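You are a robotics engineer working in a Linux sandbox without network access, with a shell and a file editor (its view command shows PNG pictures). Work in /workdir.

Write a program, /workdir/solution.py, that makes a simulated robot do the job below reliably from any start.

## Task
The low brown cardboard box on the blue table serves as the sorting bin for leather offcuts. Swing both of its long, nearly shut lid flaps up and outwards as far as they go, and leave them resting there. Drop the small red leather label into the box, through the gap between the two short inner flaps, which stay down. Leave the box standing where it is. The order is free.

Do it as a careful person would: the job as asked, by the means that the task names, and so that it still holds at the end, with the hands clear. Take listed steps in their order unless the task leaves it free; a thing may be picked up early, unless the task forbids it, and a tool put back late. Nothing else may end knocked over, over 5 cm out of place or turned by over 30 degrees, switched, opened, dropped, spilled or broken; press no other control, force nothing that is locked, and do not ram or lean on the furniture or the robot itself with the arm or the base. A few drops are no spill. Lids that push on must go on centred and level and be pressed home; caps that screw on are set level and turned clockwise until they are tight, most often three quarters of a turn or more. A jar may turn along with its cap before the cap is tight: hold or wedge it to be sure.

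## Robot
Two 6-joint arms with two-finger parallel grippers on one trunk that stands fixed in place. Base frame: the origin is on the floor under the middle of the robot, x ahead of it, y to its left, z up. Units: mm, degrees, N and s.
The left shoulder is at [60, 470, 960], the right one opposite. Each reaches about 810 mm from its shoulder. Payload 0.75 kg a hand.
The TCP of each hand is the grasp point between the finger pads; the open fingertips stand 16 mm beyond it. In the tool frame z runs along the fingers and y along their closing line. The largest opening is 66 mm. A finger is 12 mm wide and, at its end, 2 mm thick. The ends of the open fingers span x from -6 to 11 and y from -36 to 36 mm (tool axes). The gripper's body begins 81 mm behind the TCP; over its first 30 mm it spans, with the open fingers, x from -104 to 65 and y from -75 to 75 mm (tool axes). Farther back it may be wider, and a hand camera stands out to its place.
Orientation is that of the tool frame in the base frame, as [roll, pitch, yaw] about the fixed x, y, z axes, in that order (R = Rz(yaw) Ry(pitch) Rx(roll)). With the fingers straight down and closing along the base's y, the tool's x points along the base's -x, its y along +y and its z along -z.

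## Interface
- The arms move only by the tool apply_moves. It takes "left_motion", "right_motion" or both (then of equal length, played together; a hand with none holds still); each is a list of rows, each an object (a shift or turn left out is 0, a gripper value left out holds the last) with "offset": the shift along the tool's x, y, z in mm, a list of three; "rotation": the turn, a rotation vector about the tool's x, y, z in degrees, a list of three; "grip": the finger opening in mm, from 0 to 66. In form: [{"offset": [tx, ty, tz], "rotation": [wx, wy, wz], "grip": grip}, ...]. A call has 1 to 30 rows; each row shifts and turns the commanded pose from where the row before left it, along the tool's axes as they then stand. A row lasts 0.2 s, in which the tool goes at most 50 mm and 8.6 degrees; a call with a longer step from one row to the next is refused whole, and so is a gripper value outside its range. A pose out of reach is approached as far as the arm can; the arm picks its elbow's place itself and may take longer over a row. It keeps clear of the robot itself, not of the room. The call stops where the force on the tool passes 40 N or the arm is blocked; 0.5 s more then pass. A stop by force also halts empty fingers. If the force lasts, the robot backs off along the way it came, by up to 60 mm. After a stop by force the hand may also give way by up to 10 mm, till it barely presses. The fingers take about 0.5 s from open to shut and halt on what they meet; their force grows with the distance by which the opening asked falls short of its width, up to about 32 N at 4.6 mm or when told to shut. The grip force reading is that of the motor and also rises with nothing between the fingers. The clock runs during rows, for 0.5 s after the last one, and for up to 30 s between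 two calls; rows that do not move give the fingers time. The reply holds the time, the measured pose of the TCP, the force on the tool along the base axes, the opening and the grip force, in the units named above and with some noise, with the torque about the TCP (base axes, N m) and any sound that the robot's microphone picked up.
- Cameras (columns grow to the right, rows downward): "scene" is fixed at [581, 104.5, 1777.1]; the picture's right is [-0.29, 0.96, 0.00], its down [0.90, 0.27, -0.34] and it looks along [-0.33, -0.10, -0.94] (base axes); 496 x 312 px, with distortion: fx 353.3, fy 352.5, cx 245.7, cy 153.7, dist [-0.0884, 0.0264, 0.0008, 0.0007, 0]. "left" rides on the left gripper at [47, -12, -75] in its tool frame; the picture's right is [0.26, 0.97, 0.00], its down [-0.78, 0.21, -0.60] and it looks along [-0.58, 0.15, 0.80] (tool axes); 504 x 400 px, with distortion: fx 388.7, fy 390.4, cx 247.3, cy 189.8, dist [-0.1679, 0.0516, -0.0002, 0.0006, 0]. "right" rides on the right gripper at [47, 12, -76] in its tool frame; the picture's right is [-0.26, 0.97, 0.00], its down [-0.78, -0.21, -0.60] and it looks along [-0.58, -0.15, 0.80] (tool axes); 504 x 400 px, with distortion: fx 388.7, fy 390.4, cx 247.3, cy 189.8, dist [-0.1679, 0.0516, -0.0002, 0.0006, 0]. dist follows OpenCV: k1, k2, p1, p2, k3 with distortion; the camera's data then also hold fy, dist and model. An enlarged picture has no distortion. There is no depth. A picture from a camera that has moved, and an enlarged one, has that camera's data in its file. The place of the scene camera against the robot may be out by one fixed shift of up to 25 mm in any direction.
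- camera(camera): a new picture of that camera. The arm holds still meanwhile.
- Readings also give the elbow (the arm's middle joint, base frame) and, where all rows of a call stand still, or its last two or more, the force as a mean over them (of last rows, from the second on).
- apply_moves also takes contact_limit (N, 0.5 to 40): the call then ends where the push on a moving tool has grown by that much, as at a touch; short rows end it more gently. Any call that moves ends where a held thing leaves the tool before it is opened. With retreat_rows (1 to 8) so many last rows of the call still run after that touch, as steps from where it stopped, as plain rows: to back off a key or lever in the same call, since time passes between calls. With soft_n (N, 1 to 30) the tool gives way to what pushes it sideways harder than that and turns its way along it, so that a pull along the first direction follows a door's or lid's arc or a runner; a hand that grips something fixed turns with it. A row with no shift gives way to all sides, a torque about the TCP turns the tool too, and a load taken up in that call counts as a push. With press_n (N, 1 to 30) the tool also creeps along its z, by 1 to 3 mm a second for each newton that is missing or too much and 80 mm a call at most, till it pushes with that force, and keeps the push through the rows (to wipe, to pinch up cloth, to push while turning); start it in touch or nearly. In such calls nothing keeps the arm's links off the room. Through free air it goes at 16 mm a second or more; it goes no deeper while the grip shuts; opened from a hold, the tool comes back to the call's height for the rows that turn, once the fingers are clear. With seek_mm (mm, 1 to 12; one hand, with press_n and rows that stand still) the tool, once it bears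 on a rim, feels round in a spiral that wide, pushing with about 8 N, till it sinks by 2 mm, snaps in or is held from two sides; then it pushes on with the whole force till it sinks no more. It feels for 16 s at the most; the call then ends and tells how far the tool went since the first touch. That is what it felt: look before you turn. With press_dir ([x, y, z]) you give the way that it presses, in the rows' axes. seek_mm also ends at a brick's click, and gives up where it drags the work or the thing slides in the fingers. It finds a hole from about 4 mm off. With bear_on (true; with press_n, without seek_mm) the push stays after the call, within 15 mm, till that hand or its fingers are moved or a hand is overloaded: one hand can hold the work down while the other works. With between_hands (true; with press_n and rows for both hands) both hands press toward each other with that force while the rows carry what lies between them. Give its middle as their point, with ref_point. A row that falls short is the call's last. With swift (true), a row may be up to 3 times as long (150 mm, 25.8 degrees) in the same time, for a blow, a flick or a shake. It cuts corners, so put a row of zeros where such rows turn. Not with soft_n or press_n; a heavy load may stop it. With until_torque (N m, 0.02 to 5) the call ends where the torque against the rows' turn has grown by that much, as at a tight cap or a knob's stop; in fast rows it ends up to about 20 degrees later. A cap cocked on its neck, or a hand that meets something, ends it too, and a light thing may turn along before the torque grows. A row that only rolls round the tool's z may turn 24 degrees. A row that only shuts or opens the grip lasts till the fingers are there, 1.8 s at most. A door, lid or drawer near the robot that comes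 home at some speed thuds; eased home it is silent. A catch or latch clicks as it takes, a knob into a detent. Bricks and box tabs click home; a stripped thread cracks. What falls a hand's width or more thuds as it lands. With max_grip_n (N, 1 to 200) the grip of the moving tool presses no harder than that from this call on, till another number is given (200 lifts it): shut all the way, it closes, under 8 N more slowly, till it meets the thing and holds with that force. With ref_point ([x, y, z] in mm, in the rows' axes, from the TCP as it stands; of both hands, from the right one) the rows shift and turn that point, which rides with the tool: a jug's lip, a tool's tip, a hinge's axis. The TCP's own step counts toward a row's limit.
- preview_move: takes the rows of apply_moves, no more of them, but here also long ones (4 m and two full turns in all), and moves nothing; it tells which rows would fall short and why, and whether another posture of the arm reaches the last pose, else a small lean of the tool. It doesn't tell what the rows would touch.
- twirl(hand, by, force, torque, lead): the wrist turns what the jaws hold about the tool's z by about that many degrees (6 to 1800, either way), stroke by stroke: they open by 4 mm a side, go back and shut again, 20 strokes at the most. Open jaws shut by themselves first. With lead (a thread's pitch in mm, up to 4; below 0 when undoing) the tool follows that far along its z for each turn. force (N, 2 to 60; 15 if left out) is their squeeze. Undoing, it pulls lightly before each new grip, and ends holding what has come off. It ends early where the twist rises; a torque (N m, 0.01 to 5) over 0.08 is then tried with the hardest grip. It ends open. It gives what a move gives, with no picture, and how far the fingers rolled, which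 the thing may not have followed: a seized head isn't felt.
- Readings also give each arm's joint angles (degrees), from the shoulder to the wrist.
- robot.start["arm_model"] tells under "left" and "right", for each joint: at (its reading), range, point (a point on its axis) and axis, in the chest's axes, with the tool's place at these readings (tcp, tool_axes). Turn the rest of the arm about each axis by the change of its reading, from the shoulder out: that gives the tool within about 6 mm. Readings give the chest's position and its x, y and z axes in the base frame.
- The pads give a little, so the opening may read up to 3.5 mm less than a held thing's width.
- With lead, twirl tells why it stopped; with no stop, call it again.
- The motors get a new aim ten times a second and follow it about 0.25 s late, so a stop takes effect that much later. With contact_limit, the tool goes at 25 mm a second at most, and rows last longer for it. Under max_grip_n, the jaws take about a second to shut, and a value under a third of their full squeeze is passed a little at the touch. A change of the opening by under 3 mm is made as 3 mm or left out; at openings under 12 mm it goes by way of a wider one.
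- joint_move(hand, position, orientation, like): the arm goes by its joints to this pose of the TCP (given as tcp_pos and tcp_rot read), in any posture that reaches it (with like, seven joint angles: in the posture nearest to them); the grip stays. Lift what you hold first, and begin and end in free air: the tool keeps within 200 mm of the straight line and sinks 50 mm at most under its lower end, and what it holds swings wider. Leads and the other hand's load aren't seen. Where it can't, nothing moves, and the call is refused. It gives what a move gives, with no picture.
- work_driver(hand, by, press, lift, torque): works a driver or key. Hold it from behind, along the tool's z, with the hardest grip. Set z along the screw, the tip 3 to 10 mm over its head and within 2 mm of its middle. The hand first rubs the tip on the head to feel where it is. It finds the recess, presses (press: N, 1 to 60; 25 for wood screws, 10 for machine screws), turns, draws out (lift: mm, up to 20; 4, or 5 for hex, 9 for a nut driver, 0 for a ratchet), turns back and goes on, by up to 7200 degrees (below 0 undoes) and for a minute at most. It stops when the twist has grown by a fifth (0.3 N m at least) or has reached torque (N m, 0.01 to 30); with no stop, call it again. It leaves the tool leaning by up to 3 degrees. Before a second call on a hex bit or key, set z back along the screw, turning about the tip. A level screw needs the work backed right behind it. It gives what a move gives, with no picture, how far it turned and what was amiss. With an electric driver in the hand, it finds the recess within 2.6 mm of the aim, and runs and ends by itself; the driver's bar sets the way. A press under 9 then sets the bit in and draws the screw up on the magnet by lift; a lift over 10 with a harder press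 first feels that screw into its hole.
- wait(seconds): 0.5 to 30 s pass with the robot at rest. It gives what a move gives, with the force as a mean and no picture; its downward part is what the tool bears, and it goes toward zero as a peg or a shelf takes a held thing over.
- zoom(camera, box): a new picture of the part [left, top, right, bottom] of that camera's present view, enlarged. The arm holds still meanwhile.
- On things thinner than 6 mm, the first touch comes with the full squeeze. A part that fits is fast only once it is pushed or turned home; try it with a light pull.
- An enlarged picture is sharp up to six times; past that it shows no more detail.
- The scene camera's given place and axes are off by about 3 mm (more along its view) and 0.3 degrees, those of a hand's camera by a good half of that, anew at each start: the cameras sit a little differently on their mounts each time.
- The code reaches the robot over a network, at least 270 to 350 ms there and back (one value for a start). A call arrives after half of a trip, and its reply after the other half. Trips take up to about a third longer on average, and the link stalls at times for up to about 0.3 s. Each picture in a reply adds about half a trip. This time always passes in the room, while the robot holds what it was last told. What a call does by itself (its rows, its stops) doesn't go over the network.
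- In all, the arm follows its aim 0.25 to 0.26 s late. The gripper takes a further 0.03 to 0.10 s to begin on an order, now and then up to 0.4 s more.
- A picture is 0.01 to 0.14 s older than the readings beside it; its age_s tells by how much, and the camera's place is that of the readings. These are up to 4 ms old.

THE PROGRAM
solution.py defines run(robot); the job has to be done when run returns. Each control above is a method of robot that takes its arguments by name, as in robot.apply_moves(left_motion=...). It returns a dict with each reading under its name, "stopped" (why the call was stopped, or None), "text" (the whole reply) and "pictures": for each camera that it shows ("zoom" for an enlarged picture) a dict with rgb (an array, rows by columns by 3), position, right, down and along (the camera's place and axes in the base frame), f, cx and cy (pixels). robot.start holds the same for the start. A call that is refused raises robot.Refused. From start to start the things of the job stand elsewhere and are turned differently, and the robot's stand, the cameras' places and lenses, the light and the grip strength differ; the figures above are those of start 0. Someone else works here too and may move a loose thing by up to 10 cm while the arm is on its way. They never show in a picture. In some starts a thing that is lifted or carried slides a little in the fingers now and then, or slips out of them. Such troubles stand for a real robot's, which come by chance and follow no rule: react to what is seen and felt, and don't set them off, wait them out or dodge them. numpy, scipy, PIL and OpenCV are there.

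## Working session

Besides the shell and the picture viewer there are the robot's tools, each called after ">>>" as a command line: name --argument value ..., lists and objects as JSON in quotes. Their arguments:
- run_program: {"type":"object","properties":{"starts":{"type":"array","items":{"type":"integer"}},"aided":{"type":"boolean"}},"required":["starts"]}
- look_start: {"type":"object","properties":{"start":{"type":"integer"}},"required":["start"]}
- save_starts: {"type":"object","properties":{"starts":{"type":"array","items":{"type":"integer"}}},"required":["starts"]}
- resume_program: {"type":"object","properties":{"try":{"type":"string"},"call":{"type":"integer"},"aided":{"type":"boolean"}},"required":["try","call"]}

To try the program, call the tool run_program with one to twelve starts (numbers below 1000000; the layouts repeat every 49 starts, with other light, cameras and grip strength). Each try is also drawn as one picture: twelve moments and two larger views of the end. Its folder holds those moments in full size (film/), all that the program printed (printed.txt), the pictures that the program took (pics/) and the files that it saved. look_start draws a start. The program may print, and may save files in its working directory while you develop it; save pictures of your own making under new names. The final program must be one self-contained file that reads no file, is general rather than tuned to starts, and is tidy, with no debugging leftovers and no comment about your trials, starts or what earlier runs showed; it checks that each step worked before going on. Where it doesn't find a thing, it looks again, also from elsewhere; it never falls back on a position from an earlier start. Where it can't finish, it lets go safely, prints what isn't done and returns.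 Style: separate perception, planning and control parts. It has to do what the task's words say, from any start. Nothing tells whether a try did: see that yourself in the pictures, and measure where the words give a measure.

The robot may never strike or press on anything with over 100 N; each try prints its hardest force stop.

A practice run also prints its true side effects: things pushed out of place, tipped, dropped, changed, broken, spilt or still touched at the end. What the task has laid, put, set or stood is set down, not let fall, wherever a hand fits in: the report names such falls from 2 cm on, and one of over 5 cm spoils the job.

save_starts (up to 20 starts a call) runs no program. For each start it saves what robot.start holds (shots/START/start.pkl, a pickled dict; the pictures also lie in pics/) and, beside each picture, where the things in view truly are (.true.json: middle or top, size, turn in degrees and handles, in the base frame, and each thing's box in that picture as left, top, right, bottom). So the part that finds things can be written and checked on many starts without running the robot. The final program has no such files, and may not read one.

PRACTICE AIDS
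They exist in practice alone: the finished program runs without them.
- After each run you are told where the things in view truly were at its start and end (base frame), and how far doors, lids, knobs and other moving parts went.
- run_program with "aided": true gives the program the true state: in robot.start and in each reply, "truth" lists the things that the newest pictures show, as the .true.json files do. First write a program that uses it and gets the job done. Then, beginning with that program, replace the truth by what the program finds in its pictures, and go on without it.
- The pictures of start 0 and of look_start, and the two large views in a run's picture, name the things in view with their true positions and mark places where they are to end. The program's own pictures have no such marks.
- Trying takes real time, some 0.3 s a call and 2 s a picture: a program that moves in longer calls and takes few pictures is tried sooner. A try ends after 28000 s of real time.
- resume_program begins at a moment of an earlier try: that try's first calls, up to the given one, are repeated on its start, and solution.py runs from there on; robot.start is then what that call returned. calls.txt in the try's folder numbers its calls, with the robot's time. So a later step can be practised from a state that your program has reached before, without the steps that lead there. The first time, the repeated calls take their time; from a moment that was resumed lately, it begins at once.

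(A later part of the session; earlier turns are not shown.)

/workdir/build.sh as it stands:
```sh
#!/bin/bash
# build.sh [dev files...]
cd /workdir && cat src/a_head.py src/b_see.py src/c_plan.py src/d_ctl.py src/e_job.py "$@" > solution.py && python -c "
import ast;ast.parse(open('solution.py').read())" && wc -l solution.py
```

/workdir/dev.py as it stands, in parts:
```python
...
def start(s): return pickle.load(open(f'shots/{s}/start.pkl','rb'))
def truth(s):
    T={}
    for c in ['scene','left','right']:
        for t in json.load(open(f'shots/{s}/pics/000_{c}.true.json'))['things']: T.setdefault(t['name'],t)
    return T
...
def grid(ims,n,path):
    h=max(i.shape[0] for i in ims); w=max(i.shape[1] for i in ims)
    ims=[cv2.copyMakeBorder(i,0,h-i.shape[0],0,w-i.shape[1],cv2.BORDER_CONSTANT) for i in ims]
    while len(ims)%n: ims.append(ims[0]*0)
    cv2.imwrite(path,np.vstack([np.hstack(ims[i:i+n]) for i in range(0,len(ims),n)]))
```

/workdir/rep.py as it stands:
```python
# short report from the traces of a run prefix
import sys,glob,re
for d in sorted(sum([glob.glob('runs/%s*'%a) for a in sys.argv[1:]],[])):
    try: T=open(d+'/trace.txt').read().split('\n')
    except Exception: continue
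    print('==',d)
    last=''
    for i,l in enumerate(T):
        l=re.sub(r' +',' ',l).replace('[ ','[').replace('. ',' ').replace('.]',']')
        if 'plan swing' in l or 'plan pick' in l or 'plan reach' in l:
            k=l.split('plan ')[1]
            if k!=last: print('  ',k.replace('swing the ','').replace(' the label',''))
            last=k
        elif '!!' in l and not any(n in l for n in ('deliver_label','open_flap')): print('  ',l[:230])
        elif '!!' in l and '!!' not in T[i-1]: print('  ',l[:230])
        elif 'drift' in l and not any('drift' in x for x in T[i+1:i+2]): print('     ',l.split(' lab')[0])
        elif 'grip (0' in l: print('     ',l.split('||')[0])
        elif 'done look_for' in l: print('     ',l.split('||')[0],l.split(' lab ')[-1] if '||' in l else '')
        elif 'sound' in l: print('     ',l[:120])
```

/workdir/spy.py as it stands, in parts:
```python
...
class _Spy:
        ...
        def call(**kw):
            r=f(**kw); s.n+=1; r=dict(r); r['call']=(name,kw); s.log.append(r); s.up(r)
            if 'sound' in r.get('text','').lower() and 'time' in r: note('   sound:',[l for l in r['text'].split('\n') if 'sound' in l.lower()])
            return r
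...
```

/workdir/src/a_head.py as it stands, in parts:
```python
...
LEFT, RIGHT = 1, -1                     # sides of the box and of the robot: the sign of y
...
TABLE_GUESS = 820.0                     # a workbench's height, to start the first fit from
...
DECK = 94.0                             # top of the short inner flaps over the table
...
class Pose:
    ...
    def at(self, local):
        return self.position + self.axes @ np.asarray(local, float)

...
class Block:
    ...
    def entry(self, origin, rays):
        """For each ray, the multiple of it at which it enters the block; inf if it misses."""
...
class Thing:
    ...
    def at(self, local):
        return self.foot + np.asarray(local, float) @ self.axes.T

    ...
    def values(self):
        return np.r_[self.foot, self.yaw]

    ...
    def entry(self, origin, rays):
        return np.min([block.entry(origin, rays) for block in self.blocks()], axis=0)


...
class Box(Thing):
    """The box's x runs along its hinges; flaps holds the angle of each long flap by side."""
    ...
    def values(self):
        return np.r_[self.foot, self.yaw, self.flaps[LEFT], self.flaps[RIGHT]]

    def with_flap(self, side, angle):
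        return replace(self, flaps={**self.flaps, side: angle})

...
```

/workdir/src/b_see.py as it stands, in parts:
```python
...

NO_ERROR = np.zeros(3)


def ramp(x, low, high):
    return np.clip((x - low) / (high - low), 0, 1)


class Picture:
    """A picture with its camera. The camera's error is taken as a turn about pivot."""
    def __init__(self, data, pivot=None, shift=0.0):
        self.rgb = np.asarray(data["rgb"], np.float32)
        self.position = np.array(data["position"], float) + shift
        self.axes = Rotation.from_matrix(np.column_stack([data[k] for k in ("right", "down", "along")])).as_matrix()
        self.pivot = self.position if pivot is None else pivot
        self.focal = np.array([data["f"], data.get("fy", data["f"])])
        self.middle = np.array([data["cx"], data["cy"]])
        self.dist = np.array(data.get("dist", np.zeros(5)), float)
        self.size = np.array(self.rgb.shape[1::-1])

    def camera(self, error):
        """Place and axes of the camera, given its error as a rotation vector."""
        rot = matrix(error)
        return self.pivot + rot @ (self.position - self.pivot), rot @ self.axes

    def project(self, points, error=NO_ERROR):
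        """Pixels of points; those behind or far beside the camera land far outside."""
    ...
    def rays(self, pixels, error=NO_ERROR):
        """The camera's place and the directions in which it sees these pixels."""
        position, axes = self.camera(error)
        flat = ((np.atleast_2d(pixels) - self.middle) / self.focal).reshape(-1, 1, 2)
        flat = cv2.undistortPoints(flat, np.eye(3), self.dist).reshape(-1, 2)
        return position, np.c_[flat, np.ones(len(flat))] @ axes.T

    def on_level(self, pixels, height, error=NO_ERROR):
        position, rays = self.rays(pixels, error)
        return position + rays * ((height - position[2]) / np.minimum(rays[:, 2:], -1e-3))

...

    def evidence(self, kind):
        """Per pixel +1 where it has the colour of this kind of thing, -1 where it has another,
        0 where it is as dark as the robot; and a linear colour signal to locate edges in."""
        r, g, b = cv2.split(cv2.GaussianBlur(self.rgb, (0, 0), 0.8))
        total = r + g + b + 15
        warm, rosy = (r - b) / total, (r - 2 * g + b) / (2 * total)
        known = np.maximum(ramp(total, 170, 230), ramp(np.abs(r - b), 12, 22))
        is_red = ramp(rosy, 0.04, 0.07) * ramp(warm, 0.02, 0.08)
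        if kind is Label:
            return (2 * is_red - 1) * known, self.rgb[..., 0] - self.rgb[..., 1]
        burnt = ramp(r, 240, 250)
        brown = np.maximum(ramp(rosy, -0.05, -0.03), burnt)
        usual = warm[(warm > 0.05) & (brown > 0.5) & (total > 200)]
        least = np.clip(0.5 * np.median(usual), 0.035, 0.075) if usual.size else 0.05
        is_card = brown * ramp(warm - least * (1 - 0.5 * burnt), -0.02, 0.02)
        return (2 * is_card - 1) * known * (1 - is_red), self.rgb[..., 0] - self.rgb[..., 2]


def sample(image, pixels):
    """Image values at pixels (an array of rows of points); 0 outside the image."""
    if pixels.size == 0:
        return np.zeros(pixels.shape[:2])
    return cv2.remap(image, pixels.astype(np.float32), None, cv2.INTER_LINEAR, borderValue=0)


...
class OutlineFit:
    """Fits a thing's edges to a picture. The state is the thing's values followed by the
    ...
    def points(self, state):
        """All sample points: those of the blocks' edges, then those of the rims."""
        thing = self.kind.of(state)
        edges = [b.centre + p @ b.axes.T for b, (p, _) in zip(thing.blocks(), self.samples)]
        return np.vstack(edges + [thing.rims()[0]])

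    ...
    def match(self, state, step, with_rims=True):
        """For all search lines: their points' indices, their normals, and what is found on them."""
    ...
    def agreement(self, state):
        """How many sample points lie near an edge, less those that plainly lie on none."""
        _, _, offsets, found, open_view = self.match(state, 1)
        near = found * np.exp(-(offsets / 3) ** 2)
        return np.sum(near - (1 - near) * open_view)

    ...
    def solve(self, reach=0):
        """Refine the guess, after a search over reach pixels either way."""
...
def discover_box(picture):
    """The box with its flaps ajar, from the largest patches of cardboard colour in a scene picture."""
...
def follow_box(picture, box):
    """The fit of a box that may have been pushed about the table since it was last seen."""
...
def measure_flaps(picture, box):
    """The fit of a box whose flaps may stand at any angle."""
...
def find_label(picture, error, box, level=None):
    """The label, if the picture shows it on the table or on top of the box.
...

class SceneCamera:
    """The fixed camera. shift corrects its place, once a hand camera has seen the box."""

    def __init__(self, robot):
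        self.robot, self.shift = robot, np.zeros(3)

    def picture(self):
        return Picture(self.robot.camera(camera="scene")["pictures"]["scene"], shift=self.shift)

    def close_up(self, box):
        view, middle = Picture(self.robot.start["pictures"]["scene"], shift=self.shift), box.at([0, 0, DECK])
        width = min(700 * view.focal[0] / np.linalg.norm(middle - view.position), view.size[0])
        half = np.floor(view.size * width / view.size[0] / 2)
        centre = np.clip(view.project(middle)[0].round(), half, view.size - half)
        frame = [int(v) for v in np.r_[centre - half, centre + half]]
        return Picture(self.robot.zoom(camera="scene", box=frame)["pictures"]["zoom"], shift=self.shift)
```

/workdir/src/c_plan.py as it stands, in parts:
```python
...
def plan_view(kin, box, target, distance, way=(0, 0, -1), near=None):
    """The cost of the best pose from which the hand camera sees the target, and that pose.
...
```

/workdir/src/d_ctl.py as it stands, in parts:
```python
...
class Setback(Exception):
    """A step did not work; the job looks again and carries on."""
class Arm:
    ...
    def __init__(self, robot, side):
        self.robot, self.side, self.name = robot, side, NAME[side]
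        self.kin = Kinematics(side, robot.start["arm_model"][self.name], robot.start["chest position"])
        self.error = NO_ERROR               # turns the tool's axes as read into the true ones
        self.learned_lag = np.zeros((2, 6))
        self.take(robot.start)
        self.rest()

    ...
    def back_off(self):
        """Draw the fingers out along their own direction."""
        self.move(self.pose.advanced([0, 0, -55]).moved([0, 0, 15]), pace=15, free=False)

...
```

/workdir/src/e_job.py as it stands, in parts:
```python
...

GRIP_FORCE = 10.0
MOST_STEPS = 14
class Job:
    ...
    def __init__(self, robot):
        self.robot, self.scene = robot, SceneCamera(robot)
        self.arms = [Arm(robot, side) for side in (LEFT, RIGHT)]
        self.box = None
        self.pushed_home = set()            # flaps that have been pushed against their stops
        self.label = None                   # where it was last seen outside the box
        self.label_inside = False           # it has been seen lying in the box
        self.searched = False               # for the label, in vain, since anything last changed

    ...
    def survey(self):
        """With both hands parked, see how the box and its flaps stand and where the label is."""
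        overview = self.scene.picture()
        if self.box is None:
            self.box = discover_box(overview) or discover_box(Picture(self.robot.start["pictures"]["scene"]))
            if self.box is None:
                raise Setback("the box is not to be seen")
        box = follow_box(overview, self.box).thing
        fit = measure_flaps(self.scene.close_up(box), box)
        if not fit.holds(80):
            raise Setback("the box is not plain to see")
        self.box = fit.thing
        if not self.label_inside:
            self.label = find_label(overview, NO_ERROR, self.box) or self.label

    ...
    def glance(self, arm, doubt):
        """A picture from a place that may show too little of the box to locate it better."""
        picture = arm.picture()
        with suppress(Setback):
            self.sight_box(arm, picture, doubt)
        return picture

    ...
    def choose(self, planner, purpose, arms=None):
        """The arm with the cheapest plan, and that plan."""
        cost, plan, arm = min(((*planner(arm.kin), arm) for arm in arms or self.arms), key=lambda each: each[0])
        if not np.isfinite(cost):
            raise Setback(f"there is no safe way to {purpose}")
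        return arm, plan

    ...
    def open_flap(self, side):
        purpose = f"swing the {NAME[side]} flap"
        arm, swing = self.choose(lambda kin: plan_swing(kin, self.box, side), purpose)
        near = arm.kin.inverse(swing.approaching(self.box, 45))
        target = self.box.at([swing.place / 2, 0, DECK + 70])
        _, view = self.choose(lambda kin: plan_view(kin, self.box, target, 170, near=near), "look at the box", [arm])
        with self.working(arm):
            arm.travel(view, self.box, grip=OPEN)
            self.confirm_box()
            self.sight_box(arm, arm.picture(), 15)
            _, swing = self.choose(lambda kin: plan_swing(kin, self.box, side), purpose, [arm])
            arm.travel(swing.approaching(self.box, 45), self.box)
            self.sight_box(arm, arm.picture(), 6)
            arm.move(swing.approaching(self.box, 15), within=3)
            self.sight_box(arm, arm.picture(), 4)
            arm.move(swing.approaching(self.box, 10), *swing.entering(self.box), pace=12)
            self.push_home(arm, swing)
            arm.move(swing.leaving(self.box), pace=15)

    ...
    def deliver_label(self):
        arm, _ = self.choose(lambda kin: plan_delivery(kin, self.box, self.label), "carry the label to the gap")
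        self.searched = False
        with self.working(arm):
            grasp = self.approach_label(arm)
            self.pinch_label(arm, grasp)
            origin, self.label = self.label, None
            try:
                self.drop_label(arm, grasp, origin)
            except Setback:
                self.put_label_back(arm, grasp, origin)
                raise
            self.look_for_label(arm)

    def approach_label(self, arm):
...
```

```bash
cd /workdir && sed -n 4,14p runs/013_start49/trace.txt | cut -c1-160; cat > t_fit.py <<'EOF'
# t_fit.py RUNDIR call[,call...] : redo the hand fit from the truth and draw it
import sys,glob
from dev import *
exec(open('src/a_head.py').read()+open('src/b_see.py').read()+open('src/c_plan.py').read())
np.set_printoptions(precision=1,suppress=True,linewidth=200)
def tbox(T):
    b=T['cardboard box']; return Box(np.array([*b['centre'][:2],820.]),b['yaw'],{LEFT:T['cardboard box back flap']['now'],RIGHT:T['cardboard box front flap']['now']})
def load(d):
    L=pickle.load(open(glob.glob('runs/%s*'%d)[0]+'/log.pkl','rb')); T={}; last={}; out=[]
    for r in L:
        for t in r.get('truth') or []: T[t['name']]=t
        if 'time' in r and 'left_tcp_pos' in r: last=r
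        out.append((r,dict(T),last))
    return out
def getpic(entry):
    r,T,last=entry; (n,p),=r['pictures'].items()
    return Picture(p,np.array(last[n+'_tcp_pos']) if n in('left','right') else None)
def show(pic,thing,error,k=1):
    im=cv2.resize(pic.rgb[...,::-1].astype(np.uint8),None,fx=k,fy=k,interpolation=cv2.INTER_CUBIC)
    o=OutlineFit(pic,thing,error,np.ones(len(thing.values())+3)); idx,n,off,f,ov=o.match(o.prior,1); px=pic.project(o.points(o.prior)[idx],error)
    for p,a,b,c in zip(px,off,f,ov):
        if abs(p).max()<5000: cv2.circle(im,tuple(((p+.5)*k-.5).round().astype(int)),2,(0,255,0) if b and abs(a)<2 else (0,0,255) if c else (255,255,0),-1)
    return im
def evid(pic,kind): return cv2.cvtColor(((pic.evidence(kind)[0]+1)*127).astype(np.uint8),cv2.COLOR_GRAY2BGR)
if __name__=='__main__':
    L=load(sys.argv[1]); ims=[]
    for i in map(int,sys.argv[2].split(',')):
        pic=getpic(L[i]); tb=tbox(L[i][1])
        f=OutlineFit(pic,tb,NO_ERROR,[6,6,6,.4,1,1,3,3,3]).solve(60); print(i,f.thing.values()-tb.values(),f.error,f.count,'%.2f'%f.support)
        ims+=[show(pic,f.thing,f.error),evid(pic,Box)]
    grid(ims,min(len(ims),2 if len(ims)<6 else 3),'tmp/a.png')
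EOF
python t_fit.py 013_start49 9,11
```

```text
[5]      fit [465.7   6.9 824.  -12.  -60.6 -60. ] d [ 0.2  0.4 -0.   0. ] err [-0.  0. -0.] 238 1.00
[6]      fit [465.4   8.  824.2 -12.  -60.8 -59.8] d [-0.4  1.1  0.1  0. ] err [ 0.  0. -0.] 235 1.00
[6]    label [ 461.5 -193.5  824.2  -38.1]
[6] SURVEY [465.4   8.  824.2 -12.  -60.8 -59.8] [ 461.5 -193.5  824.2  -38.1] shift [0. 0. 0.] || box [456.   3. 866.] -12.0 t0 L -60.3 R -60.3 lab [ 451. -197
[6]  plan swing the left flap left [   1. -115.   12.   12.   25.    0.]
[6]  plan look at the box left 
[8]      fit [465.8   7.  824.1 -12.  -60.9 -59.9] d [ 0.4 -1.  -0.  -0. ] err [ 0. -0.  0.] 221 0.98
[9]      fit [465.4   8.  824.2 -12.  -60.8 -59.8] d [0. 0. 0. 0.] err [0. 0. 0.] 0 0.00
[11]   !! open_flap the hand camera does not find the box where it was || box [456.   3. 866.] -12.0 t0 L -60.3 R -60.3 lab [ 451. -197.  821.] -38.0 t0
[12]      fit [465.8   7.  824.1 -12.  -60.8 -60. ] d [ 0.4 -1.  -0.  -0. ] err [ 0. -0.  0.] 237 0.99
[13]      fit [465.4   8.  824.2 -12.  -60.8 -59.8] d [-0.4  1.   0.1  0. ] err [ 0.  0. -0.] 235 1.00
9 [0. 0. 0. 0. 0. 0.] [0. 0. 0.] 0 0.00Traceback (most recent call last):
  File "/workdir/t_fit.py", line 28, in <module>
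    pic=getpic(L[i]); tb=tbox(L[i][1])
  File "/workdir/t_fit.py", line 16, in getpic
    r,T,last=entry; (n,p),=r['pictures'].items()
                    ^^^^^^
ValueError: not enough values to unpack (expected 1, got 0)
```

View /workdir/tmp/a.png

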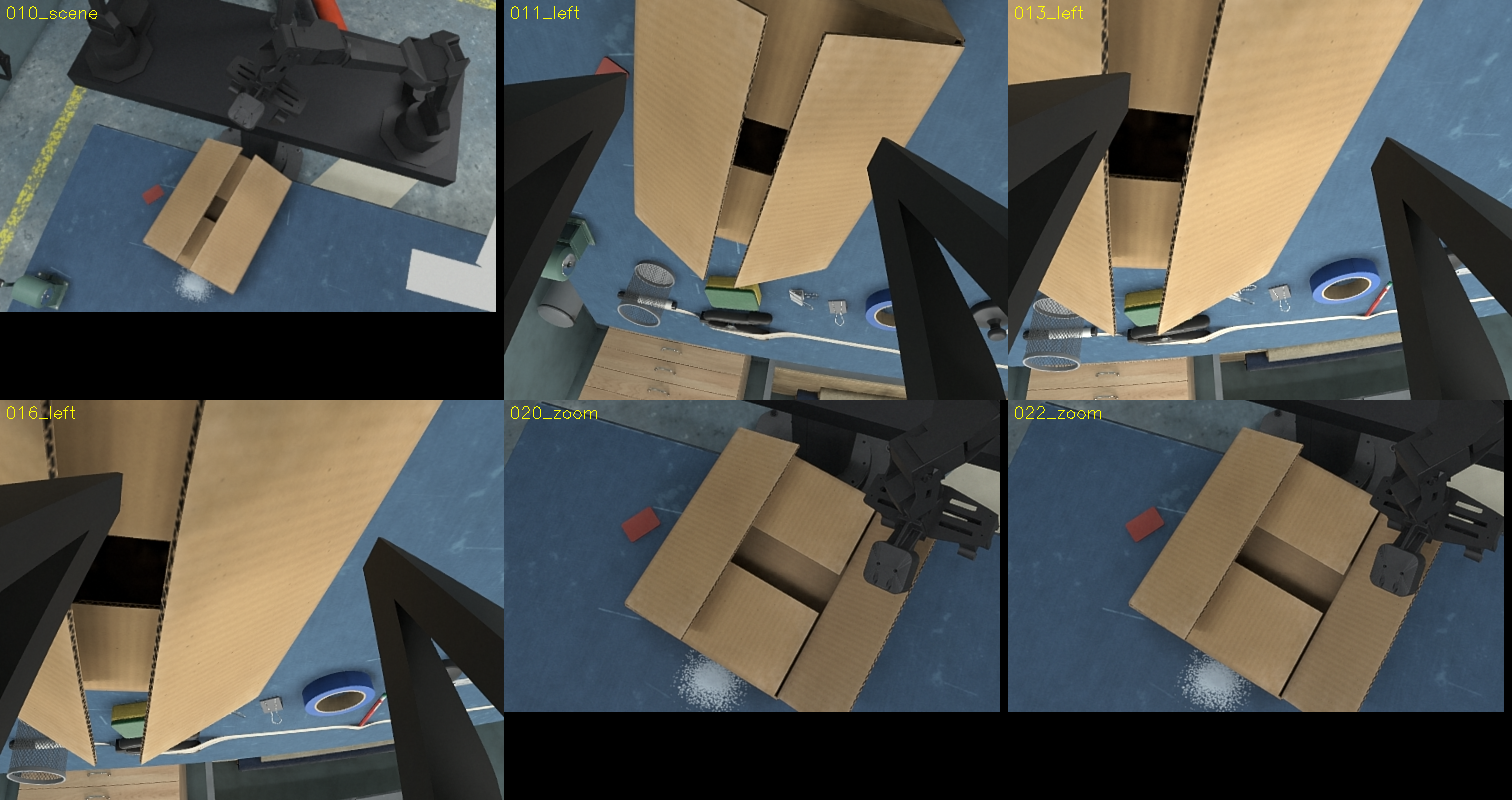

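```bash
cd /workdir && python t_fit.py 013_start49 9 && python - <<'EOF'
from t_fit import *
L=load('013_start49'); p=getpic(L[9])
for y,x in ((200,150),(200,330),(300,150),(100,350),(330,400),(60,60)): print(y,x,p.rgb[y-3:y+3,x-3:x+3].mean(axis=(0,1)))
EOF
```

```text
9 [0. 0. 0. 0. 0. 0.] [0. 0. 0.] 0 0.00
200 150 [138.2 141.2 121.9]
200 330 [152.8 155.2 135.1]
300 150 [ 96.  123.6 151.9]
100 350 [141.9 143.7 123.1]
330 400 [16.6 24.5 30.9]
60 60 [ 53.9  90.8 135.7]
```

View /workdir/tmp/a.png

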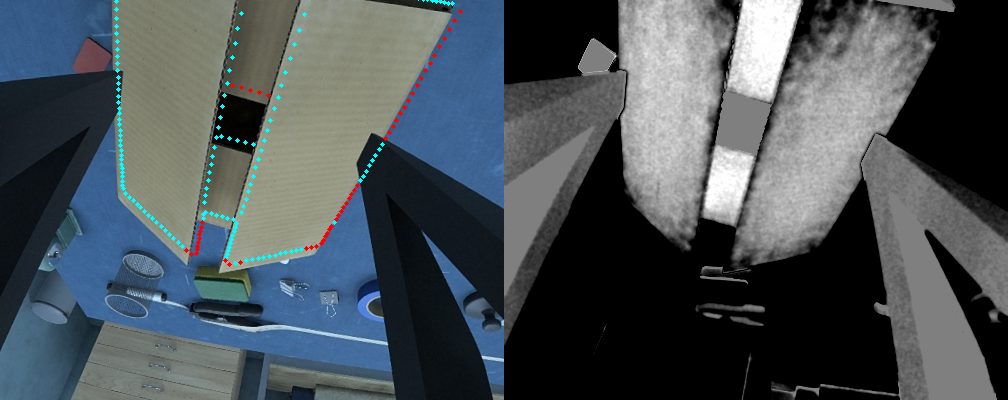

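```bash
cd /workdir && cat > t_col2.py <<'EOF'
from t_fit import *
np.set_printoptions(precision=2,suppress=True,linewidth=200)
def lc(c): c=np.log(c+3); return np.stack([c[...,0]-c[...,1],c[...,2]-c[...,1]],-1)
def cols(pic,T):
    b=tbox(T); H,W=pic.rgb.shape[:2]; px=np.array(list(itertools.product(range(4,W-4,4),range(4,H-4,4))),float)
    eye,rays=pic.rays(px); e=np.isfinite(b.entry(eye,rays)); c=cv2.blur(pic.rgb,(3,3))[px[:,1].astype(int),px[:,0].astype(int)]
    P=pic.on_level(px,820); ok=c.sum(1)>200
    tab=~e&ok&(P[:,0]>400)&(P[:,0]<680)&(abs(P[:,1])<400)
    l=T['red leather label']; lab=~e&(np.linalg.norm(P[:,:2]-l['centre'][:2],axis=1)<70)&(c.sum(1)>100)
    out=[np.median(lc(c[m]),0) if m.sum()>60 else np.full(2,np.nan) for m in (e&ok,tab)]
    L=lc(c[lab]); 
    out.append(L[np.argsort(-L[:,0])[1]] if lab.sum()>10 and np.sort(L[:,0])[-2]>out[0][0]+.15 else np.full(2,np.nan))
    return np.concatenate(out+[[np.median(c[e&ok].sum(1)) if (e&ok).sum() else 0]])
R=[]
for s in range(60):
    st=start(s); T=truth(s)
    for c in ('scene','left','right'): R.append(cols(Picture(st['pictures'][c]),T))
R=np.array(R); q=[0,2,10,50,90,98,100]
for k,c in enumerate(('scene','left','right')):
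    print(c,np.isfinite(R[k::3,[0,2,4]]).sum(0)); 
for n,v in (('card r',R[:,0]),('card b',R[:,1]),('tab-card r',R[:,2]-R[:,0]),('tab-card b',R[:,3]-R[:,1]),('lab-card r',R[:,4]-R[:,0]),('lab-card b',R[:,5]-R[:,1]),('total',R[:,6])): print(n,np.nanpercentile(v,q))
for d in ('013_start49','013_start57','013_start94'):
    L=load(d); print(d,cols(Picture(L[0][0]['pictures']['left']),L[0][1])[:4],cols(Picture(L[0][0]['pictures']['right']),L[0][1])[:4])
    for n in ('left','right'):
        print('  ',n,np.array([cols(getpic(e),e[1])[:2] for e in L[1:] if n in e[0]['pictures']][:12]).T)
EOF
python t_col2.py 2>&1 | grep -v Warn
```

```text
scene [60 60 60]
left [43 59  0]
right [58 58 58]
card r [-0.02  0.07  0.13  0.17  0.21  0.25  0.27]
card b [-0.39 -0.33 -0.31 -0.25 -0.19 -0.18 -0.14]
tab-card r [-0.46 -0.46 -0.46 -0.44 -0.42 -0.38 -0.3 ]
tab-card b [0.45 0.46 0.47 0.5  0.52 0.53 0.53]
lab-card r [0.38 0.39 0.41 0.44 0.48 0.5  0.54]
lab-card b [0.19 0.2  0.2  0.22 0.24 0.25 0.25]
total [  0.     0.     0.   478.69 574.61 626.11 679.89]
013_start49 [-0.02 -0.14 -0.46  0.37] [ 0.14 -0.24 -0.3   0.28]
   left [[-0.02 -0.02 -0.02 -0.02 -0.02 -0.02 -0.02 -0.02 -0.02 -0.02 -0.02 -0.02]
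 [-0.14 -0.15 -0.15 -0.15 -0.15 -0.15 -0.15 -0.14 -0.14 -0.15 -0.15 -0.14]]
   right []
013_start57 [ 0.13 -0.2  -0.31  0.29] [ 0.13 -0.2  -0.31  0.29]
   left [[ 0.13  0.13  0.13  0.13  0.14  0.14]
 [-0.2  -0.2  -0.2  -0.2  -0.21 -0.22]]
   right [[  nan   nan   nan  0.05  0.08  0.08  0.09  0.09  0.09  0.09  0.11  0.12]
 [  nan   nan   nan -0.07 -0.17 -0.16 -0.16 -0.21 -0.21 -0.21 -0.17 -0.18]]
013_start94 [ 0.18 -0.23 -0.22  0.23] [ 0.13 -0.2  -0.3   0.28]
   left [[ 0.2   0.21  0.2 ]
 [-0.23 -0.24 -0.23]]
   right [[ 0.12  0.11  0.11  0.11  0.14  0.14  0.13  0.05   nan   nan   nan  0.08]
 [-0.2  -0.2  -0.19 -0.2  -0.2  -0.2  -0.19 -0.09   nan   nan   nan -0.13]]
```

```bash
cd /workdir && python - <<'EOF'
b=open('src/b_see.py').read()
b=b.replace('''NO_ERROR = np.zeros(3)
''','''NO_ERROR = np.zeros(3)
CARDBOARD = np.array([1.185, 1.0, 0.78])    # its colour in a picture without a cast
''')
b=b.replace('''        self.size = np.array(self.rgb.shape[1::-1])
''','''        self.size = np.array(self.rgb.shape[1::-1])
        self.gains = np.ones(3, np.float32)
''')
i,j=b.index('    def evidence(self, kind):'),b.index('def sample(image')
b=b[:i]+'''    def cardboard_colours(self, box):
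        """Colours from the top of the box or, if that is not known yet, the warmest in reach of the arms."""
        pixels = np.mgrid[3:self.size[0]:5, 3:self.size[1]:5].reshape(2, -1).T
        colours = cv2.blur(self.rgb, (3, 3))[pixels[:, 1], pixels[:, 0]]
        usable = (colours.sum(axis=1) > 200) & (colours.max(axis=1) < 245)
        if box is None:
            x, y, _ = self.on_level(pixels, TABLE_GUESS + DECK).T
            colours = colours[usable & (np.abs(x - 520) < 200) & (np.abs(y) < 400)]
            return colours[np.argsort((colours[:, 2] + 1) / (colours[:, 0] + 1))[:len(colours) // 6]]
        eye, rays = self.rays(pixels)
        depth = box.entry(eye, rays)
        return colours[usable & np.isfinite(depth) & (eye[2] + depth * rays[:, 2] > box.foot[2] + DECK - 3)]

    def evidence(self, kind):
        """Per pixel +1 where it has the colour of this kind of thing, -1 where it has another,
        0 where it is as dark as the robot; and a linear colour signal to locate edges in."""
        smooth, balanced = cv2.GaussianBlur(self.rgb, (0, 0), 0.8), self.rgb * self.gains
        r, g, b = cv2.split(smooth * self.gains)
        total = r + g + b + 15
        warm, rosy = (r - b) / total, (r - 2 * g + b) / (2 * total)
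        known = np.maximum(ramp(total, 170, 230), ramp(np.abs(r - b), 12, 22))
        is_red = ramp(rosy, 0.04, 0.07) * ramp(warm, 0.02, 0.08)
        if kind is Label:
            return (2 * is_red - 1) * known, balanced[..., 0] - balanced[..., 1]
        burnt = ramp(smooth.max(axis=2), 240, 250)
        is_card = np.maximum(ramp(rosy, -0.05, -0.03), burnt) * ramp(warm + 0.03 * burnt, 0.045, 0.085)
        return (2 * is_card - 1) * known * (1 - is_red), balanced[..., 0] - balanced[..., 2]


'''+b[j:]
i=b.index('class SceneCamera:')
b=b[:i]+'''class Camera:
    """A camera whose colour cast is learned from the picture that has shown the most cardboard."""

    def __init__(self, robot, name):
        self.robot, self.name = robot, name
        self.gains, self.samples = np.ones(3, np.float32), 60
        self.shift = np.zeros(3)            # corrects the camera's given place

    def develop(self, data, box, pivot=None):
        picture = Picture(data, pivot, self.shift)
        colours = picture.cardboard_colours(box)
        if len(colours) > self.samples:
            gains = CARDBOARD / np.median(colours / colours[:, 1:2], axis=0)
            if np.abs(np.log(gains)).max() < 0.33:
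                self.gains, self.samples = gains.astype(np.float32), 60 if box is None else len(colours)
        picture.gains = self.gains
        return picture

    def first_picture(self, box):
        return self.develop(self.robot.start["pictures"][self.name], box)

    def picture(self, box, pivot=None):
        return self.develop(self.robot.camera(camera=self.name)["pictures"][self.name], box, pivot)

    def close_up(self, box):
        """An enlarged picture of the box, for a camera that stands still."""
        view, middle = self.first_picture(box), box.at([0, 0, DECK])
        width = min(700 * view.focal[0] / np.linalg.norm(middle - view.position), view.size[0])
        half = np.floor(view.size * width / view.size[0] / 2)
        centre = np.clip(view.project(middle)[0].round(), half, view.size - half)
        frame = [int(v) for v in np.r_[centre - half, centre + half]]
        return self.develop(self.robot.zoom(camera=self.name, box=frame)["pictures"]["zoom"], box)


'''
b=b.replace("flat = ((np.atleast_2d(pixels) - self.middle) / self.focal).reshape(-1, 1, 2)","flat = ((np.atleast_2d(pixels) - self.middle) / self.focal).reshape(-1, 1, 2)")
open('src/b_see.py','w').write(b)

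d=open('src/d_ctl.py').read()
d=d.replace('''        self.error = NO_ERROR  ''','''        self.camera = Camera(robot, self.name)
        self.setbacks = 0
        self.error = NO_ERROR  ''')
d=d.replace('''    def picture(self):
        return Picture(self.robot.camera(camera=self.name)["pictures"][self.name], self.reading.position)
''','''    def picture(self, box):
        return self.camera.picture(box, self.reading.position)
''')
open('src/d_ctl.py','w').write(d)

e=open('src/e_job.py').read()
e=e.replace('SceneCamera(robot)','Camera(robot, "scene")').replace('arm.picture()','arm.picture(self.box)').replace('self.scene.picture()','self.scene.picture(self.box)')
e=e.replace('''discover_box(Picture(self.robot.start["pictures"]["scene"]))
            if self.box is None:
                raise Setback("the box is not to be seen")
''','''discover_box(self.scene.first_picture(None))
            if self.box is None:
                raise Setback("the box is not to be seen")
            for arm in self.arms:
                arm.camera.first_picture(self.box)
''')
e=e.replace('''        """The arm with the cheapest plan, and that plan."""
        cost, plan, arm = min(((*planner(arm.kin), arm) for arm in arms or self.arms), key=lambda each: each[0])
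''','''        """The arm with the cheapest plan, and that plan. An arm that has had setbacks counts as dearer."""
        plans = [(*planner(arm.kin), arm) for arm in arms or self.arms]
        cost, plan, arm = min(plans, key=lambda each: each[0] + 6 * each[2].setbacks)
''')
e=e.replace('''        _, view = self.choose(lambda kin: plan_view(kin, self.box, target, 170, near=near), "look at the box", [arm])
''','''        distance = (170, 230, 120)[arm.setbacks % 3]
        _, view = self.choose(lambda kin: plan_view(kin, self.box, target, distance, near=near), "see the box", [arm])
''')
e=e.replace('''        except Setback:
            with suppress(Setback):
                arm.back_off()
''','''        except Setback:
            arm.setbacks += 1
            with suppress(Setback):
                arm.back_off()
''')
e=e.replace("GRIP_FORCE = 10.0","GRIP_FORCE = 20.0")
open('src/e_job.py','w').write(e)
EOF
cat > t_scene.py <<'EOF'
from t_fit import *
class Rb:
    def __init__(s,st): s.start=st
bad=0
for s in range(60):
    st=start(s); T=truth(s); tb=tbox(T); cam=Camera(Rb(st),'scene'); pic=cam.first_picture(None); g0=cam.gains
    b=discover_box(pic)
    if b is None: print(s,'NO BOX'); continue
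    pic=cam.first_picture(b); f=follow_box(pic,b); m=measure_flaps(pic,f.thing); l=find_label(pic,NO_ERROR,m.thing); tl=T['red leather label']
    off=m.thing.foot-tb.foot
    out=f'{s} g{np.log(g0/cam.gains)[::2]*100} {m.thing.values()-tb.values()} {m.count} {m.support:.2f} lab {None if l is None else np.r_[l.foot[:2]-off[:2]-tl["centre"][:2],(l.yaw-tl["yaw"]+90)%180-90]}'
    flag=m.support<.93 or l is None or abs(m.thing.values()-tb.values())[3:].max()>2.5 or abs(l.foot[:2]-off[:2]-tl["centre"][:2]).max()>4
    for c in ('left','right'):
        hc=Camera(Rb(st),c); p=hc.develop(st['pictures'][c],m.thing,np.array(st[c+'_tcp_pos']))
        g=OutlineFit(p,m.thing,NO_ERROR,[15,15,15,.5,1,1,3,3,3]).solve(60)
        if hc.samples>600:
            out+=f' | {c[0]} {hc.samples} {g.count} {g.support:.2f}'; flag|=g.support<.85
    if flag or s<3: print(out)
EOF
python t_scene.py; ./build.sh spy.py
```

```text
0 g[-0.4  0.9] [-14.2  -9.6   4.7   0.    0.7  -0.5] 220 1.00 lab [-0.7 -1.7  0.5] | l 1708 158 0.99 | r 1569 126 0.96
1 g[-0.  -0.1] [  1.3 -11.2   2.5   0.1  -0.6   0.7] 205 0.97 lab [ 0.1 -1.2  1.4] | l 1596 158 0.97
2 g[-0.4  0.7] [12.2 -3.2  2.3  0.2  0.1 -0.1] 195 0.99 lab [ 0.1 -0.8 -0.2] | l 1862 198 0.99 | r 931 124 0.98
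7 g[-0.4  0.5] [-7.2 11.9  5.2 -0.  -0.6  1.4] 221 0.93 lab [-0.2 -4.1  0.3] | l 2019 266 0.97
10 g[-0.4  0.8] [ 2.2  7.5 -7.8 -0.3 -0.5  1.2] 235 0.95 lab [-2.  -4.1 -1.4] | l 1806 172 0.99 | r 943 70 1.00
11 g[-0.3  0.8] [ 5.4 -2.5 -0.4 -0.2 -0.7  1.1] 233 1.00 lab [-0.6 -4.7 -0.8] | l 1865 217 0.99 | r 794 69 1.00
28 g[-0.4  1.2] [  8.1  -4.7   5.2   0.2  -0.1 -30.1] 234 0.95 lab [ 0.9 -3.2  0.8] | l 1656 185 0.91 | r 1661 50 0.53
36 g[-0.5  0.6] [-17.6   3.9  -7.2   0.2  -0.2   0.7] 223 0.87 lab [-0.3 -2.6  0.3] | l 1471 80 0.99 | r 1212 147 0.96
54 g[-0.4  0.7] [-6.8  6.2 -5.8 -0.1 -0.2  1.1] 220 0.88 lab [ 1.  -3.1  0.4] | l 1747 241 0.98 | r 923 105 0.91
1358 solution.py
```

```bash
cd /workdir && cat > t_x.py <<'EOF'
from t_fit import *
class Rb:
    def __init__(s,st): s.start=st
np.set_printoptions(precision=0)
for s in range(60):
    st=start(s); cam=Camera(Rb(st),'scene'); pic=cam.first_picture(None); b=discover_box(pic)
    fitter=OutlineFit(pic,b,NO_ERROR,np.ones(9)); A=np.arange(-87,64,3)
    for side in (1,-1):
        sc=np.array([fitter.agreement(np.r_[b.with_flap(side,a).values(),NO_ERROR]) for a in A]); e=fitter.agreement(np.r_[b.values(),NO_ERROR])
        far=abs(A+60)>12
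        if e-sc[far].max()<12: print(s,side,'%.0f'%(e-sc[far].max()),A[far][sc[far].argmax()],end=' | ')
EOF
python t_x.py
```

```text
3 1 9 -87 | 28 -1 -9 -87 | 33 1 8 -75 | 
```

>>> run_program --starts '[49,94,97,35]' --aided true

```text
start 49: the program ran to its end; ended at 171 s after 105 calls; force stops 0; side effects: none; picture: runs/014_start49/film.png
truly, at the start (base frame, mm): cardboard box front flap middle [442.0, -65.0, 947.0], turned to -60.3 degrees (shut -90.0, open 60.0); cardboard box back flap middle [470.0, 71.0, 947.0], turned to -60.3 degrees (shut -90.0, open 60.0); red leather label middle [451.0, -197.0, 821.0], turned -38.0 degrees; cardboard box middle [456.0, 3.0, 866.0], turned -12.0 degrees; cardboard box left flap middle [367.0, 22.0, 912.0], turned to -90.0 degrees (shut -90.0, open 60.0); cardboard box right flap middle [545.0, -16.0, 912.0], turned to -90.0 degrees (shut -90.0, open 60.0)
truly, at the end (base frame, mm): cardboard box front flap middle [417.0, -164.0, 947.0], turned to 60.0 degrees (shut -90.0, open 60.0); cardboard box back flap middle [492.0, 177.0, 947.0], turned to 60.0 degrees (shut -90.0, open 60.0); red leather label middle [503.0, 65.0, 827.0], turned 122.0 degrees; cardboard box middle [454.0, 6.0, 866.0], turned -12.0 degrees
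truly, parts that move: cardboard box front flap turns from -90 (shut) to 60 (open) degrees: -60.3 at the start, -60.7 to 60 on the way, 60 at the end; cardboard box back flap turns from -90 (shut) to 60 (open) degrees: -60.3 at the start, -60.3 to 60 on the way, 60 at the end; cardboard box left flap turns from -90 (shut) to 60 (open) degrees: -90 at the start, -90 to -90 on the way, -90 at the end; cardboard box right flap turns from -90 (shut) to 60 (open) degrees: -90 at the start, -90 to -90 on the way, -90 at the end; shavings box slides from 0 (shut) to 40 (open) mm: 0 at the start, 0 to 0 on the way, 0 at the end; sharpener crank turns from 0 (shut) to 360 (open) degrees: 0 at the start, 0 to 0 on the way, 0 at the end; silver binder clip arm turns from 0 (shut) to 30 (open) degrees: -0 at the start, -0 to -0 on the way, -0 at the end
Both flaps are open and the label is in the box.

start 94: the program ran to its end; ended at 172 s after 110 calls; force stops 0; side effects: none; picture: runs/014_start94/film.png
truly, at the start (base frame, mm): cardboard box front flap middle [570.0, -66.0, 947.0], turned to -60.3 degrees (shut -90.0, open 60.0); cardboard box back flap middle [570.0, 73.0, 947.0], turned to -60.3 degrees (shut -90.0, open 60.0); red leather label middle [563.0, -252.0, 821.0], turned 84.0 degrees; cardboard box middle [570.0, 4.0, 866.0], turned 0.0 degrees; cardboard box left flap middle [479.0, 4.0, 912.0], turned to -90.0 degrees (shut -90.0, open 60.0)
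truly, at the end (base frame, mm): cardboard box front flap middle [568.0, -171.0, 947.0], turned to 60.0 degrees (shut -90.0, open 60.0); cardboard box back flap middle [568.0, 178.0, 947.0], turned to 60.0 degrees (shut -90.0, open 60.0); red leather label middle [598.0, 47.0, 827.0], turned -87.0 degrees; cardboard box middle [568.0, 4.0, 866.0], turned 0.0 degrees
truly, parts that move: cardboard box front flap turns from -90 (shut) to 60 (open) degrees: -60.3 at the start, -60.7 to 60 on the way, 60 at the end; cardboard box back flap turns from -90 (shut) to 60 (open) degrees: -60.3 at the start, -60.3 to 60 on the way, 60 at the end; cardboard box left flap turns from -90 (shut) to 60 (open) degrees: -90 at the start, -90 to -90 on the way, -90 at the end; cardboard box right flap turns from -90 (shut) to 60 (open) degrees: -90 at the start, -90 to -90 on the way, -90 at the end; sharpener crank turns from 0 (shut) to 360 (open) degrees: 0 at the start, 0 to 0 on the way, 0 at the end; shavings box slides from 0 (shut) to 40 (open) mm: 0 at the start, 0 to 0 on the way, 0 at the end; silver binder clip arm turns from 0 (shut) to 30 (open) degrees: -0 at the start, -0 to -0 on the way, -0 at the end
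Setback: the right arm stopped early: stopped in row 5 (right hand): the held thing left the tool; the commanded pose is now the measured one.
Both flaps are open and the label is in the box.

start 97: the program ran to its end; ended at 174 s after 114 calls; force stops 0; side effects: none; picture: runs/014_start97/film.png
truly, at the start (base frame, mm): cardboard box front flap middle [570.0, -54.0, 947.0], turned to -60.3 degrees (shut -90.0, open 60.0); cardboard box back flap middle [570.0, 85.0, 947.0], turned to -60.3 degrees (shut -90.0, open 60.0); red leather label middle [561.0, -166.0, 821.0], turned -124.0 degrees; cardboard box middle [570.0, 16.0, 866.0], turned 0.0 degrees; cardboard box left flap middle [479.0, 16.0, 912.0], turned to -90.0 degrees (shut -90.0, open 60.0)
truly, at the end (base frame, mm): cardboard box front flap middle [566.0, -46.0, 917.0], turned to -90.0 degrees (shut -90.0, open 60.0); cardboard box back flap middle [567.0, 190.0, 947.0], turned to 60.0 degrees (shut -90.0, open 60.0); red leather label middle [598.0, 62.0, 827.0], turned 66.0 degrees; cardboard box middle [566.0, 15.0, 866.0], turned 0.0 degrees
truly, parts that move: cardboard box front flap turns from -90 (shut) to 60 (open) degrees: -60.3 at the start, -90 to 60 on the way, -90 at the end; cardboard box back flap turns from -90 (shut) to 60 (open) degrees: -60.3 at the start, -60.3 to 60 on the way, 60 at the end; cardboard box left flap turns from -90 (shut) to 60 (open) degrees: -90 at the start, -90 to -90 on the way, -90 at the end; cardboard box right flap turns from -90 (shut) to 60 (open) degrees: -90 at the start, -90 to -90 on the way, -90 at the end; shavings box slides from 0 (shut) to 40 (open) mm: 0 at the start, 0 to 0 on the way, 0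 at the end; sharpener crank turns from 0 (shut) to 360 (open) degrees: 0 at the start, 0 to 0 on the way, 0 at the end; silver binder clip arm turns from 0 (shut) to 30 (open) degrees: -0 at the start, -0 to -0 on the way, -0 at the end
Setback: the label is not where it was.
Setback: there is no safe way to swing the right flap.
Setback: there is no safe way to swing the right flap.
Setback: there is no safe way to swing the right flap.
Setback: there is no safe way to swing the right flap.
Setback: there is no safe way to swing the right flap.
Setback: there is no safe way to swing the right flap.
Setback: there is no safe way to swing the right flap.
Setback: there is no safe way to swing the right flap.
Setback: there is no safe way to swing the right flap.
Setback: there is no safe way to swing the right flap.
Not done: the right flap is not fully open.

start 35: the program ran to its end; ended at 166 s after 95 calls; force stops 0; side effects: none; picture: runs/014_start35/film.png
truly, at the start (base frame, mm): cardboard box front flap middle [520.0, -84.0, 947.0], turned to -60.3 degrees (shut -90.0, open 60.0); cardboard box back flap middle [520.0, 55.0, 947.0], turned to -60.3 degrees (shut -90.0, open 60.0); red leather label middle [493.0, -184.0, 821.0], turned 139.0 degrees; cardboard box middle [520.0, -14.0, 866.0], turned 0.0 degrees; cardboard box left flap middle [429.0, -14.0, 912.0], turned to -90.0 degrees (shut -90.0, open 60.0); cardboard box right flap middle [611.0, -14.0, 912.0], turned to -90.0 degrees (shut -90.0, open 60.0)
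truly, at the end (base frame, mm): cardboard box front flap middle [519.0, -189.0, 947.0], turned to 60.0 degrees (shut -90.0, open 60.0); cardboard box back flap middle [519.0, 160.0, 947.0], turned to 60.0 degrees (shut -90.0, open 60.0); red leather label middle [561.0, 47.0, 827.0], turned -169.0 degrees; cardboard box middle [519.0, -15.0, 866.0], turned 0.0 degrees
truly, parts that move: cardboard box front flap turns from -90 (shut) to 60 (open) degrees: -60.3 at the start, -60.7 to 60 on the way, 60 at the end; cardboard box back flap turns from -90 (shut) to 60 (open) degrees: -60.3 at the start, -60.3 to 60 on the way, 60 at the end; cardboard box left flap turns from -90 (shut) to 60 (open) degrees: -90 at the start, -90 to -90 on the way, -90 at the end; cardboard box right flap turns from -90 (shut) to 60 (open) degrees: -90 at the start, -90 to -90 on the way, -90 at the end; shavings box slides from 0 (shut) to 40 (open) mm: 0 at the start, 0 to 0 on the way, 0 at the end; sharpener crank turns from 0 (shut) to 360 (open) degrees: 0 at the start, 0 to 0 on the way, 0 at the end
Setback: the right arm stopped early: stopped in row 25 (right hand): the held thing left the tool; the commanded pose is now the measured one.
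Both flaps are open and the label is in the box.
```

```bash
cd /workdir; python rep.py 014
```

```text
== runs/014_start35
   left flap right [1 -115 20 12 64 45]
      [30] drift 5.25 142 || box [520 -12 870] 0.0 t2 L 60.0 R -60.6
   pick up right [270 -30]
      [52] grip (0,) 53.3 
   reach the gap right [0 80 128]
   [58] !! deliver_label the right arm stopped early: stopped in row 25 (right hand): the held thing left the tool; the commanded pose is now the measured one || box [520 -13 866] 0.0 t0 L 60.0 R -60.7 lab [562 48 827] -169.0 t0
      [62] done look_for_label True  [562 48 827] -169.0 t0
   right flap right [-1 -90 20 50 10 0]
      [91] drift 0.78 157 || box [519 -15 866] 0.0 t0 L 60.0 R 60.0
== runs/014_start49
   left flap left [1 -115 12 12 25 0]
      [34] drift 4.42 128 || box [456 6 870] -12.0 t2 L 60.0 R -60.6
   pick up right [270 -5]
      [57] grip (0,) 53.2 
   reach the gap right [0 80 140]
      [68] done look_for_label False  [504 66 827] 122.0 t0
      [73] done look_for_label False  [504 66 827] 122.0 t0
      [76] done look_for_label True  [504 66 827] 122.0 t0
   right flap left [-1 -65 28 0 52 30]
      [101] drift 0.67 111 || box [455 6 867] -13.0 t1 L 60.0 R 60.0
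== runs/014_start94
   left flap left [1 -115 20 50 10 0]
   left flap left [1 -115 12 50 10 0]
      [38] drift 0.34 132 || box [569 6 866] 0.0 t0 L 60.0 R -60.7
   pick up right [0 0]
      [57] grip (0,) 35.0 
   reach the gap right [0 40 154]
   [66] !! move the right arm stopped early: stopped in row 5 (right hand): the held thing left the tool; the commanded pose is now the measured one || box [569 6 866] -1.0 t0 L 60.0 R -60.7 lab [599 48 827] -88.0 t0
   [68] !! deliver_label the right arm stopped early: stopped in row 5 (right hand): the held thing left the tool; the commanded pose is now the measured one || box [569 6 866] -1.0 t0 L 60.0 R -60.7 lab [599 48 827] -88.0 t0
      [73] done look_for_label True  [599 48 827] -88.0 t0
   right flap right [-1 -115 20 50 10 0]
   right flap right [-1 -115 12 50 10 0]
      [106] drift 0.85 159 || box [569 4 867] 0.0 t1 L 60.0 R 60.0
== runs/014_start97
   left flap left [1 -115 12 37 10 0]
      [25] drift 3.70 164 || box [570 17 869] 0.0 t1 L 60.0 R -60.5
   pick up right [0 20]
   [36] !! deliver_label the label is not where it was || box [569 17 866] 0.0 t0 L 60.0 R -60.6 lab [517 -217 821] -124.0 t0
   right flap left [-1 -115 35 12 64 30]
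      [60] drift 0.76 155 || box [569 17 867] 0.0 t0 L 60.0 R 60.0
   pick up right [180 -40]
      [81] grip (0,) 34.9 
   reach the gap right [0 0 118]
      [91] done look_for_label True  [598 62 827] 66.0 t180
   [94] !! choose there is no safe way to swing the right flap || box [566 15 866] 0.0 t0 L 60.0 R -90.0 lab [598 62 827] 66.0 t180
   [96] !! choose there is no safe way to swing the right flap || box [566 15 866] 0.0 t0 L 60.0 R -90.0 lab [598 62 827] 66.0 t180
   [98] !! choose there is no safe way to swing the right flap || box [566 15 866] 0.0 t0 L 60.0 R -90.0 lab [598 62 827] 66.0 t180
   [100] !! choose there is no safe way to swing the right flap || box [566 15 866] 0.0 t0 L 60.0 R -90.0 lab [598 62 827] 66.0 t180
   [102] !! choose there is no safe way to swing the right flap || box [566 15 866] 0.0 t0 L 60.0 R -90.0 lab [598 62 827] 66.0 t180
   [104] !! choose there is no safe way to swing the right flap || box [566 15 866] 0.0 t0 L 60.0 R -90.0 lab [598 62 827] 66.0 t180
   [106] !! choose there is no safe way to swing the right flap || box [566 15 866] 0.0 t0 L 60.0 R -90.0 lab [598 62 827] 66.0 t180
   [108] !! choose there is no safe way to swing the right flap || box [566 15 866] 0.0 t0 L 60.0 R -90.0 lab [598 62 827] 66.0 t180
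   [110] !! choose there is no safe way to swing the right flap || box [566 15 866] 0.0 t0 L 60.0 R -90.0 lab [598 62 827] 66.0 t180
   [112] !! choose there is no safe way to swing the right flap || box [566 15 866] 0.0 t0 L 60.0 R -90.0 lab [598 62 827] 66.0 t180
```

```bash
cd /workdir && python - <<'EOF'
from t_fit import *
L=load('014_start97')
for i in range(62,94):
    r,T,_=L[i]
    if 'time' in r and 'right_tcp_pos' in r and r['call'][0]!='camera': print(i,len(r['call'][1].get('right_motion',[])),r['right_tcp_pos'],r['right_tcp_rot'],T['cardboard box front flap']['now'],T['red leather label']['centre'])
EOF
```

```text
62 0 [351.5, -522.2, 1152.4] [179.4, -0.6, 179.2] 60.0 [517.0, -217.0, 821.0]
65 23 [517.6, -245.7, 950.0] [-178.9, -40.2, 59.1] 60.0 [517.0, -217.0, 821.0]
68 3 [518.0, -227.1, 884.4] [-179.3, -40.9, 52.8] 60.0 [517.0, -217.0, 821.0]
70 4 [517.8, -225.3, 854.8] [-179.0, -40.7, 52.1] 60.0 [517.0, -217.0, 821.0]
72 1 [517.8, -225.5, 850.3] [-178.6, -41.0, 51.2] 60.0 [517.0, -217.0, 821.0]
73 1 [517.7, -226.0, 847.4] [-179.0, -40.9, 51.6] 60.0 [517.0, -217.0, 821.0]
74 1 [517.7, -227.1, 844.2] [-178.9, -40.9, 51.6] 60.0 [517.0, -217.0, 821.0]
75 1 [517.7, -227.1, 840.9] [-178.9, -40.9, 51.5] 60.0 [517.0, -217.0, 821.0]
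76 1 [518.0, -227.3, 837.9] [-178.9, -40.9, 51.6] 60.0 [517.0, -217.0, 821.0]
77 1 [518.3, -227.1, 836.5] [-178.9, -41.1, 51.6] 60.0 [517.0, -217.0, 821.0]
78 1 [519.0, -226.6, 836.5] [-179.0, -41.4, 51.6] 60.0 [517.0, -217.0, 821.0]
79 1 [519.3, -226.5, 837.0] [-179.0, -41.5, 51.6] 60.0 [517.0, -217.0, 821.0]
80 3 [520.0, -227.8, 837.2] [-179.1, -41.6, 51.6] 60.0 [520.0, -219.0, 822.0]
81 3 [519.9, -227.9, 837.0] [-179.1, -41.5, 51.6] 60.0 [520.0, -219.0, 822.0]
82 9 [517.8, -238.1, 896.2] [-178.7, -40.8, 51.2] 60.0 [518.0, -230.0, 880.0]
84 17 [547.6, -4.0, 1005.8] [135.5, -22.8, 117.1] -62.4 [557.0, 0.0, 991.0]
87 6 [564.4, 15.0, 947.8] [135.5, -22.7, 117.4] -89.7 [574.0, 18.0, 932.0]
89 3 [566.4, 16.2, 950.3] [134.8, -22.8, 117.5] -90.0 [599.0, 64.0, 827.0]
90 6 [550.3, -5.1, 1003.7] [135.0, -22.7, 117.0] -90.0 [598.0, 62.0, 827.0]
92 25 [355.3, -520.9, 1150.8] [178.7, -0.2, 179.5] -90.0 [598.0, 62.0, 827.0]
```

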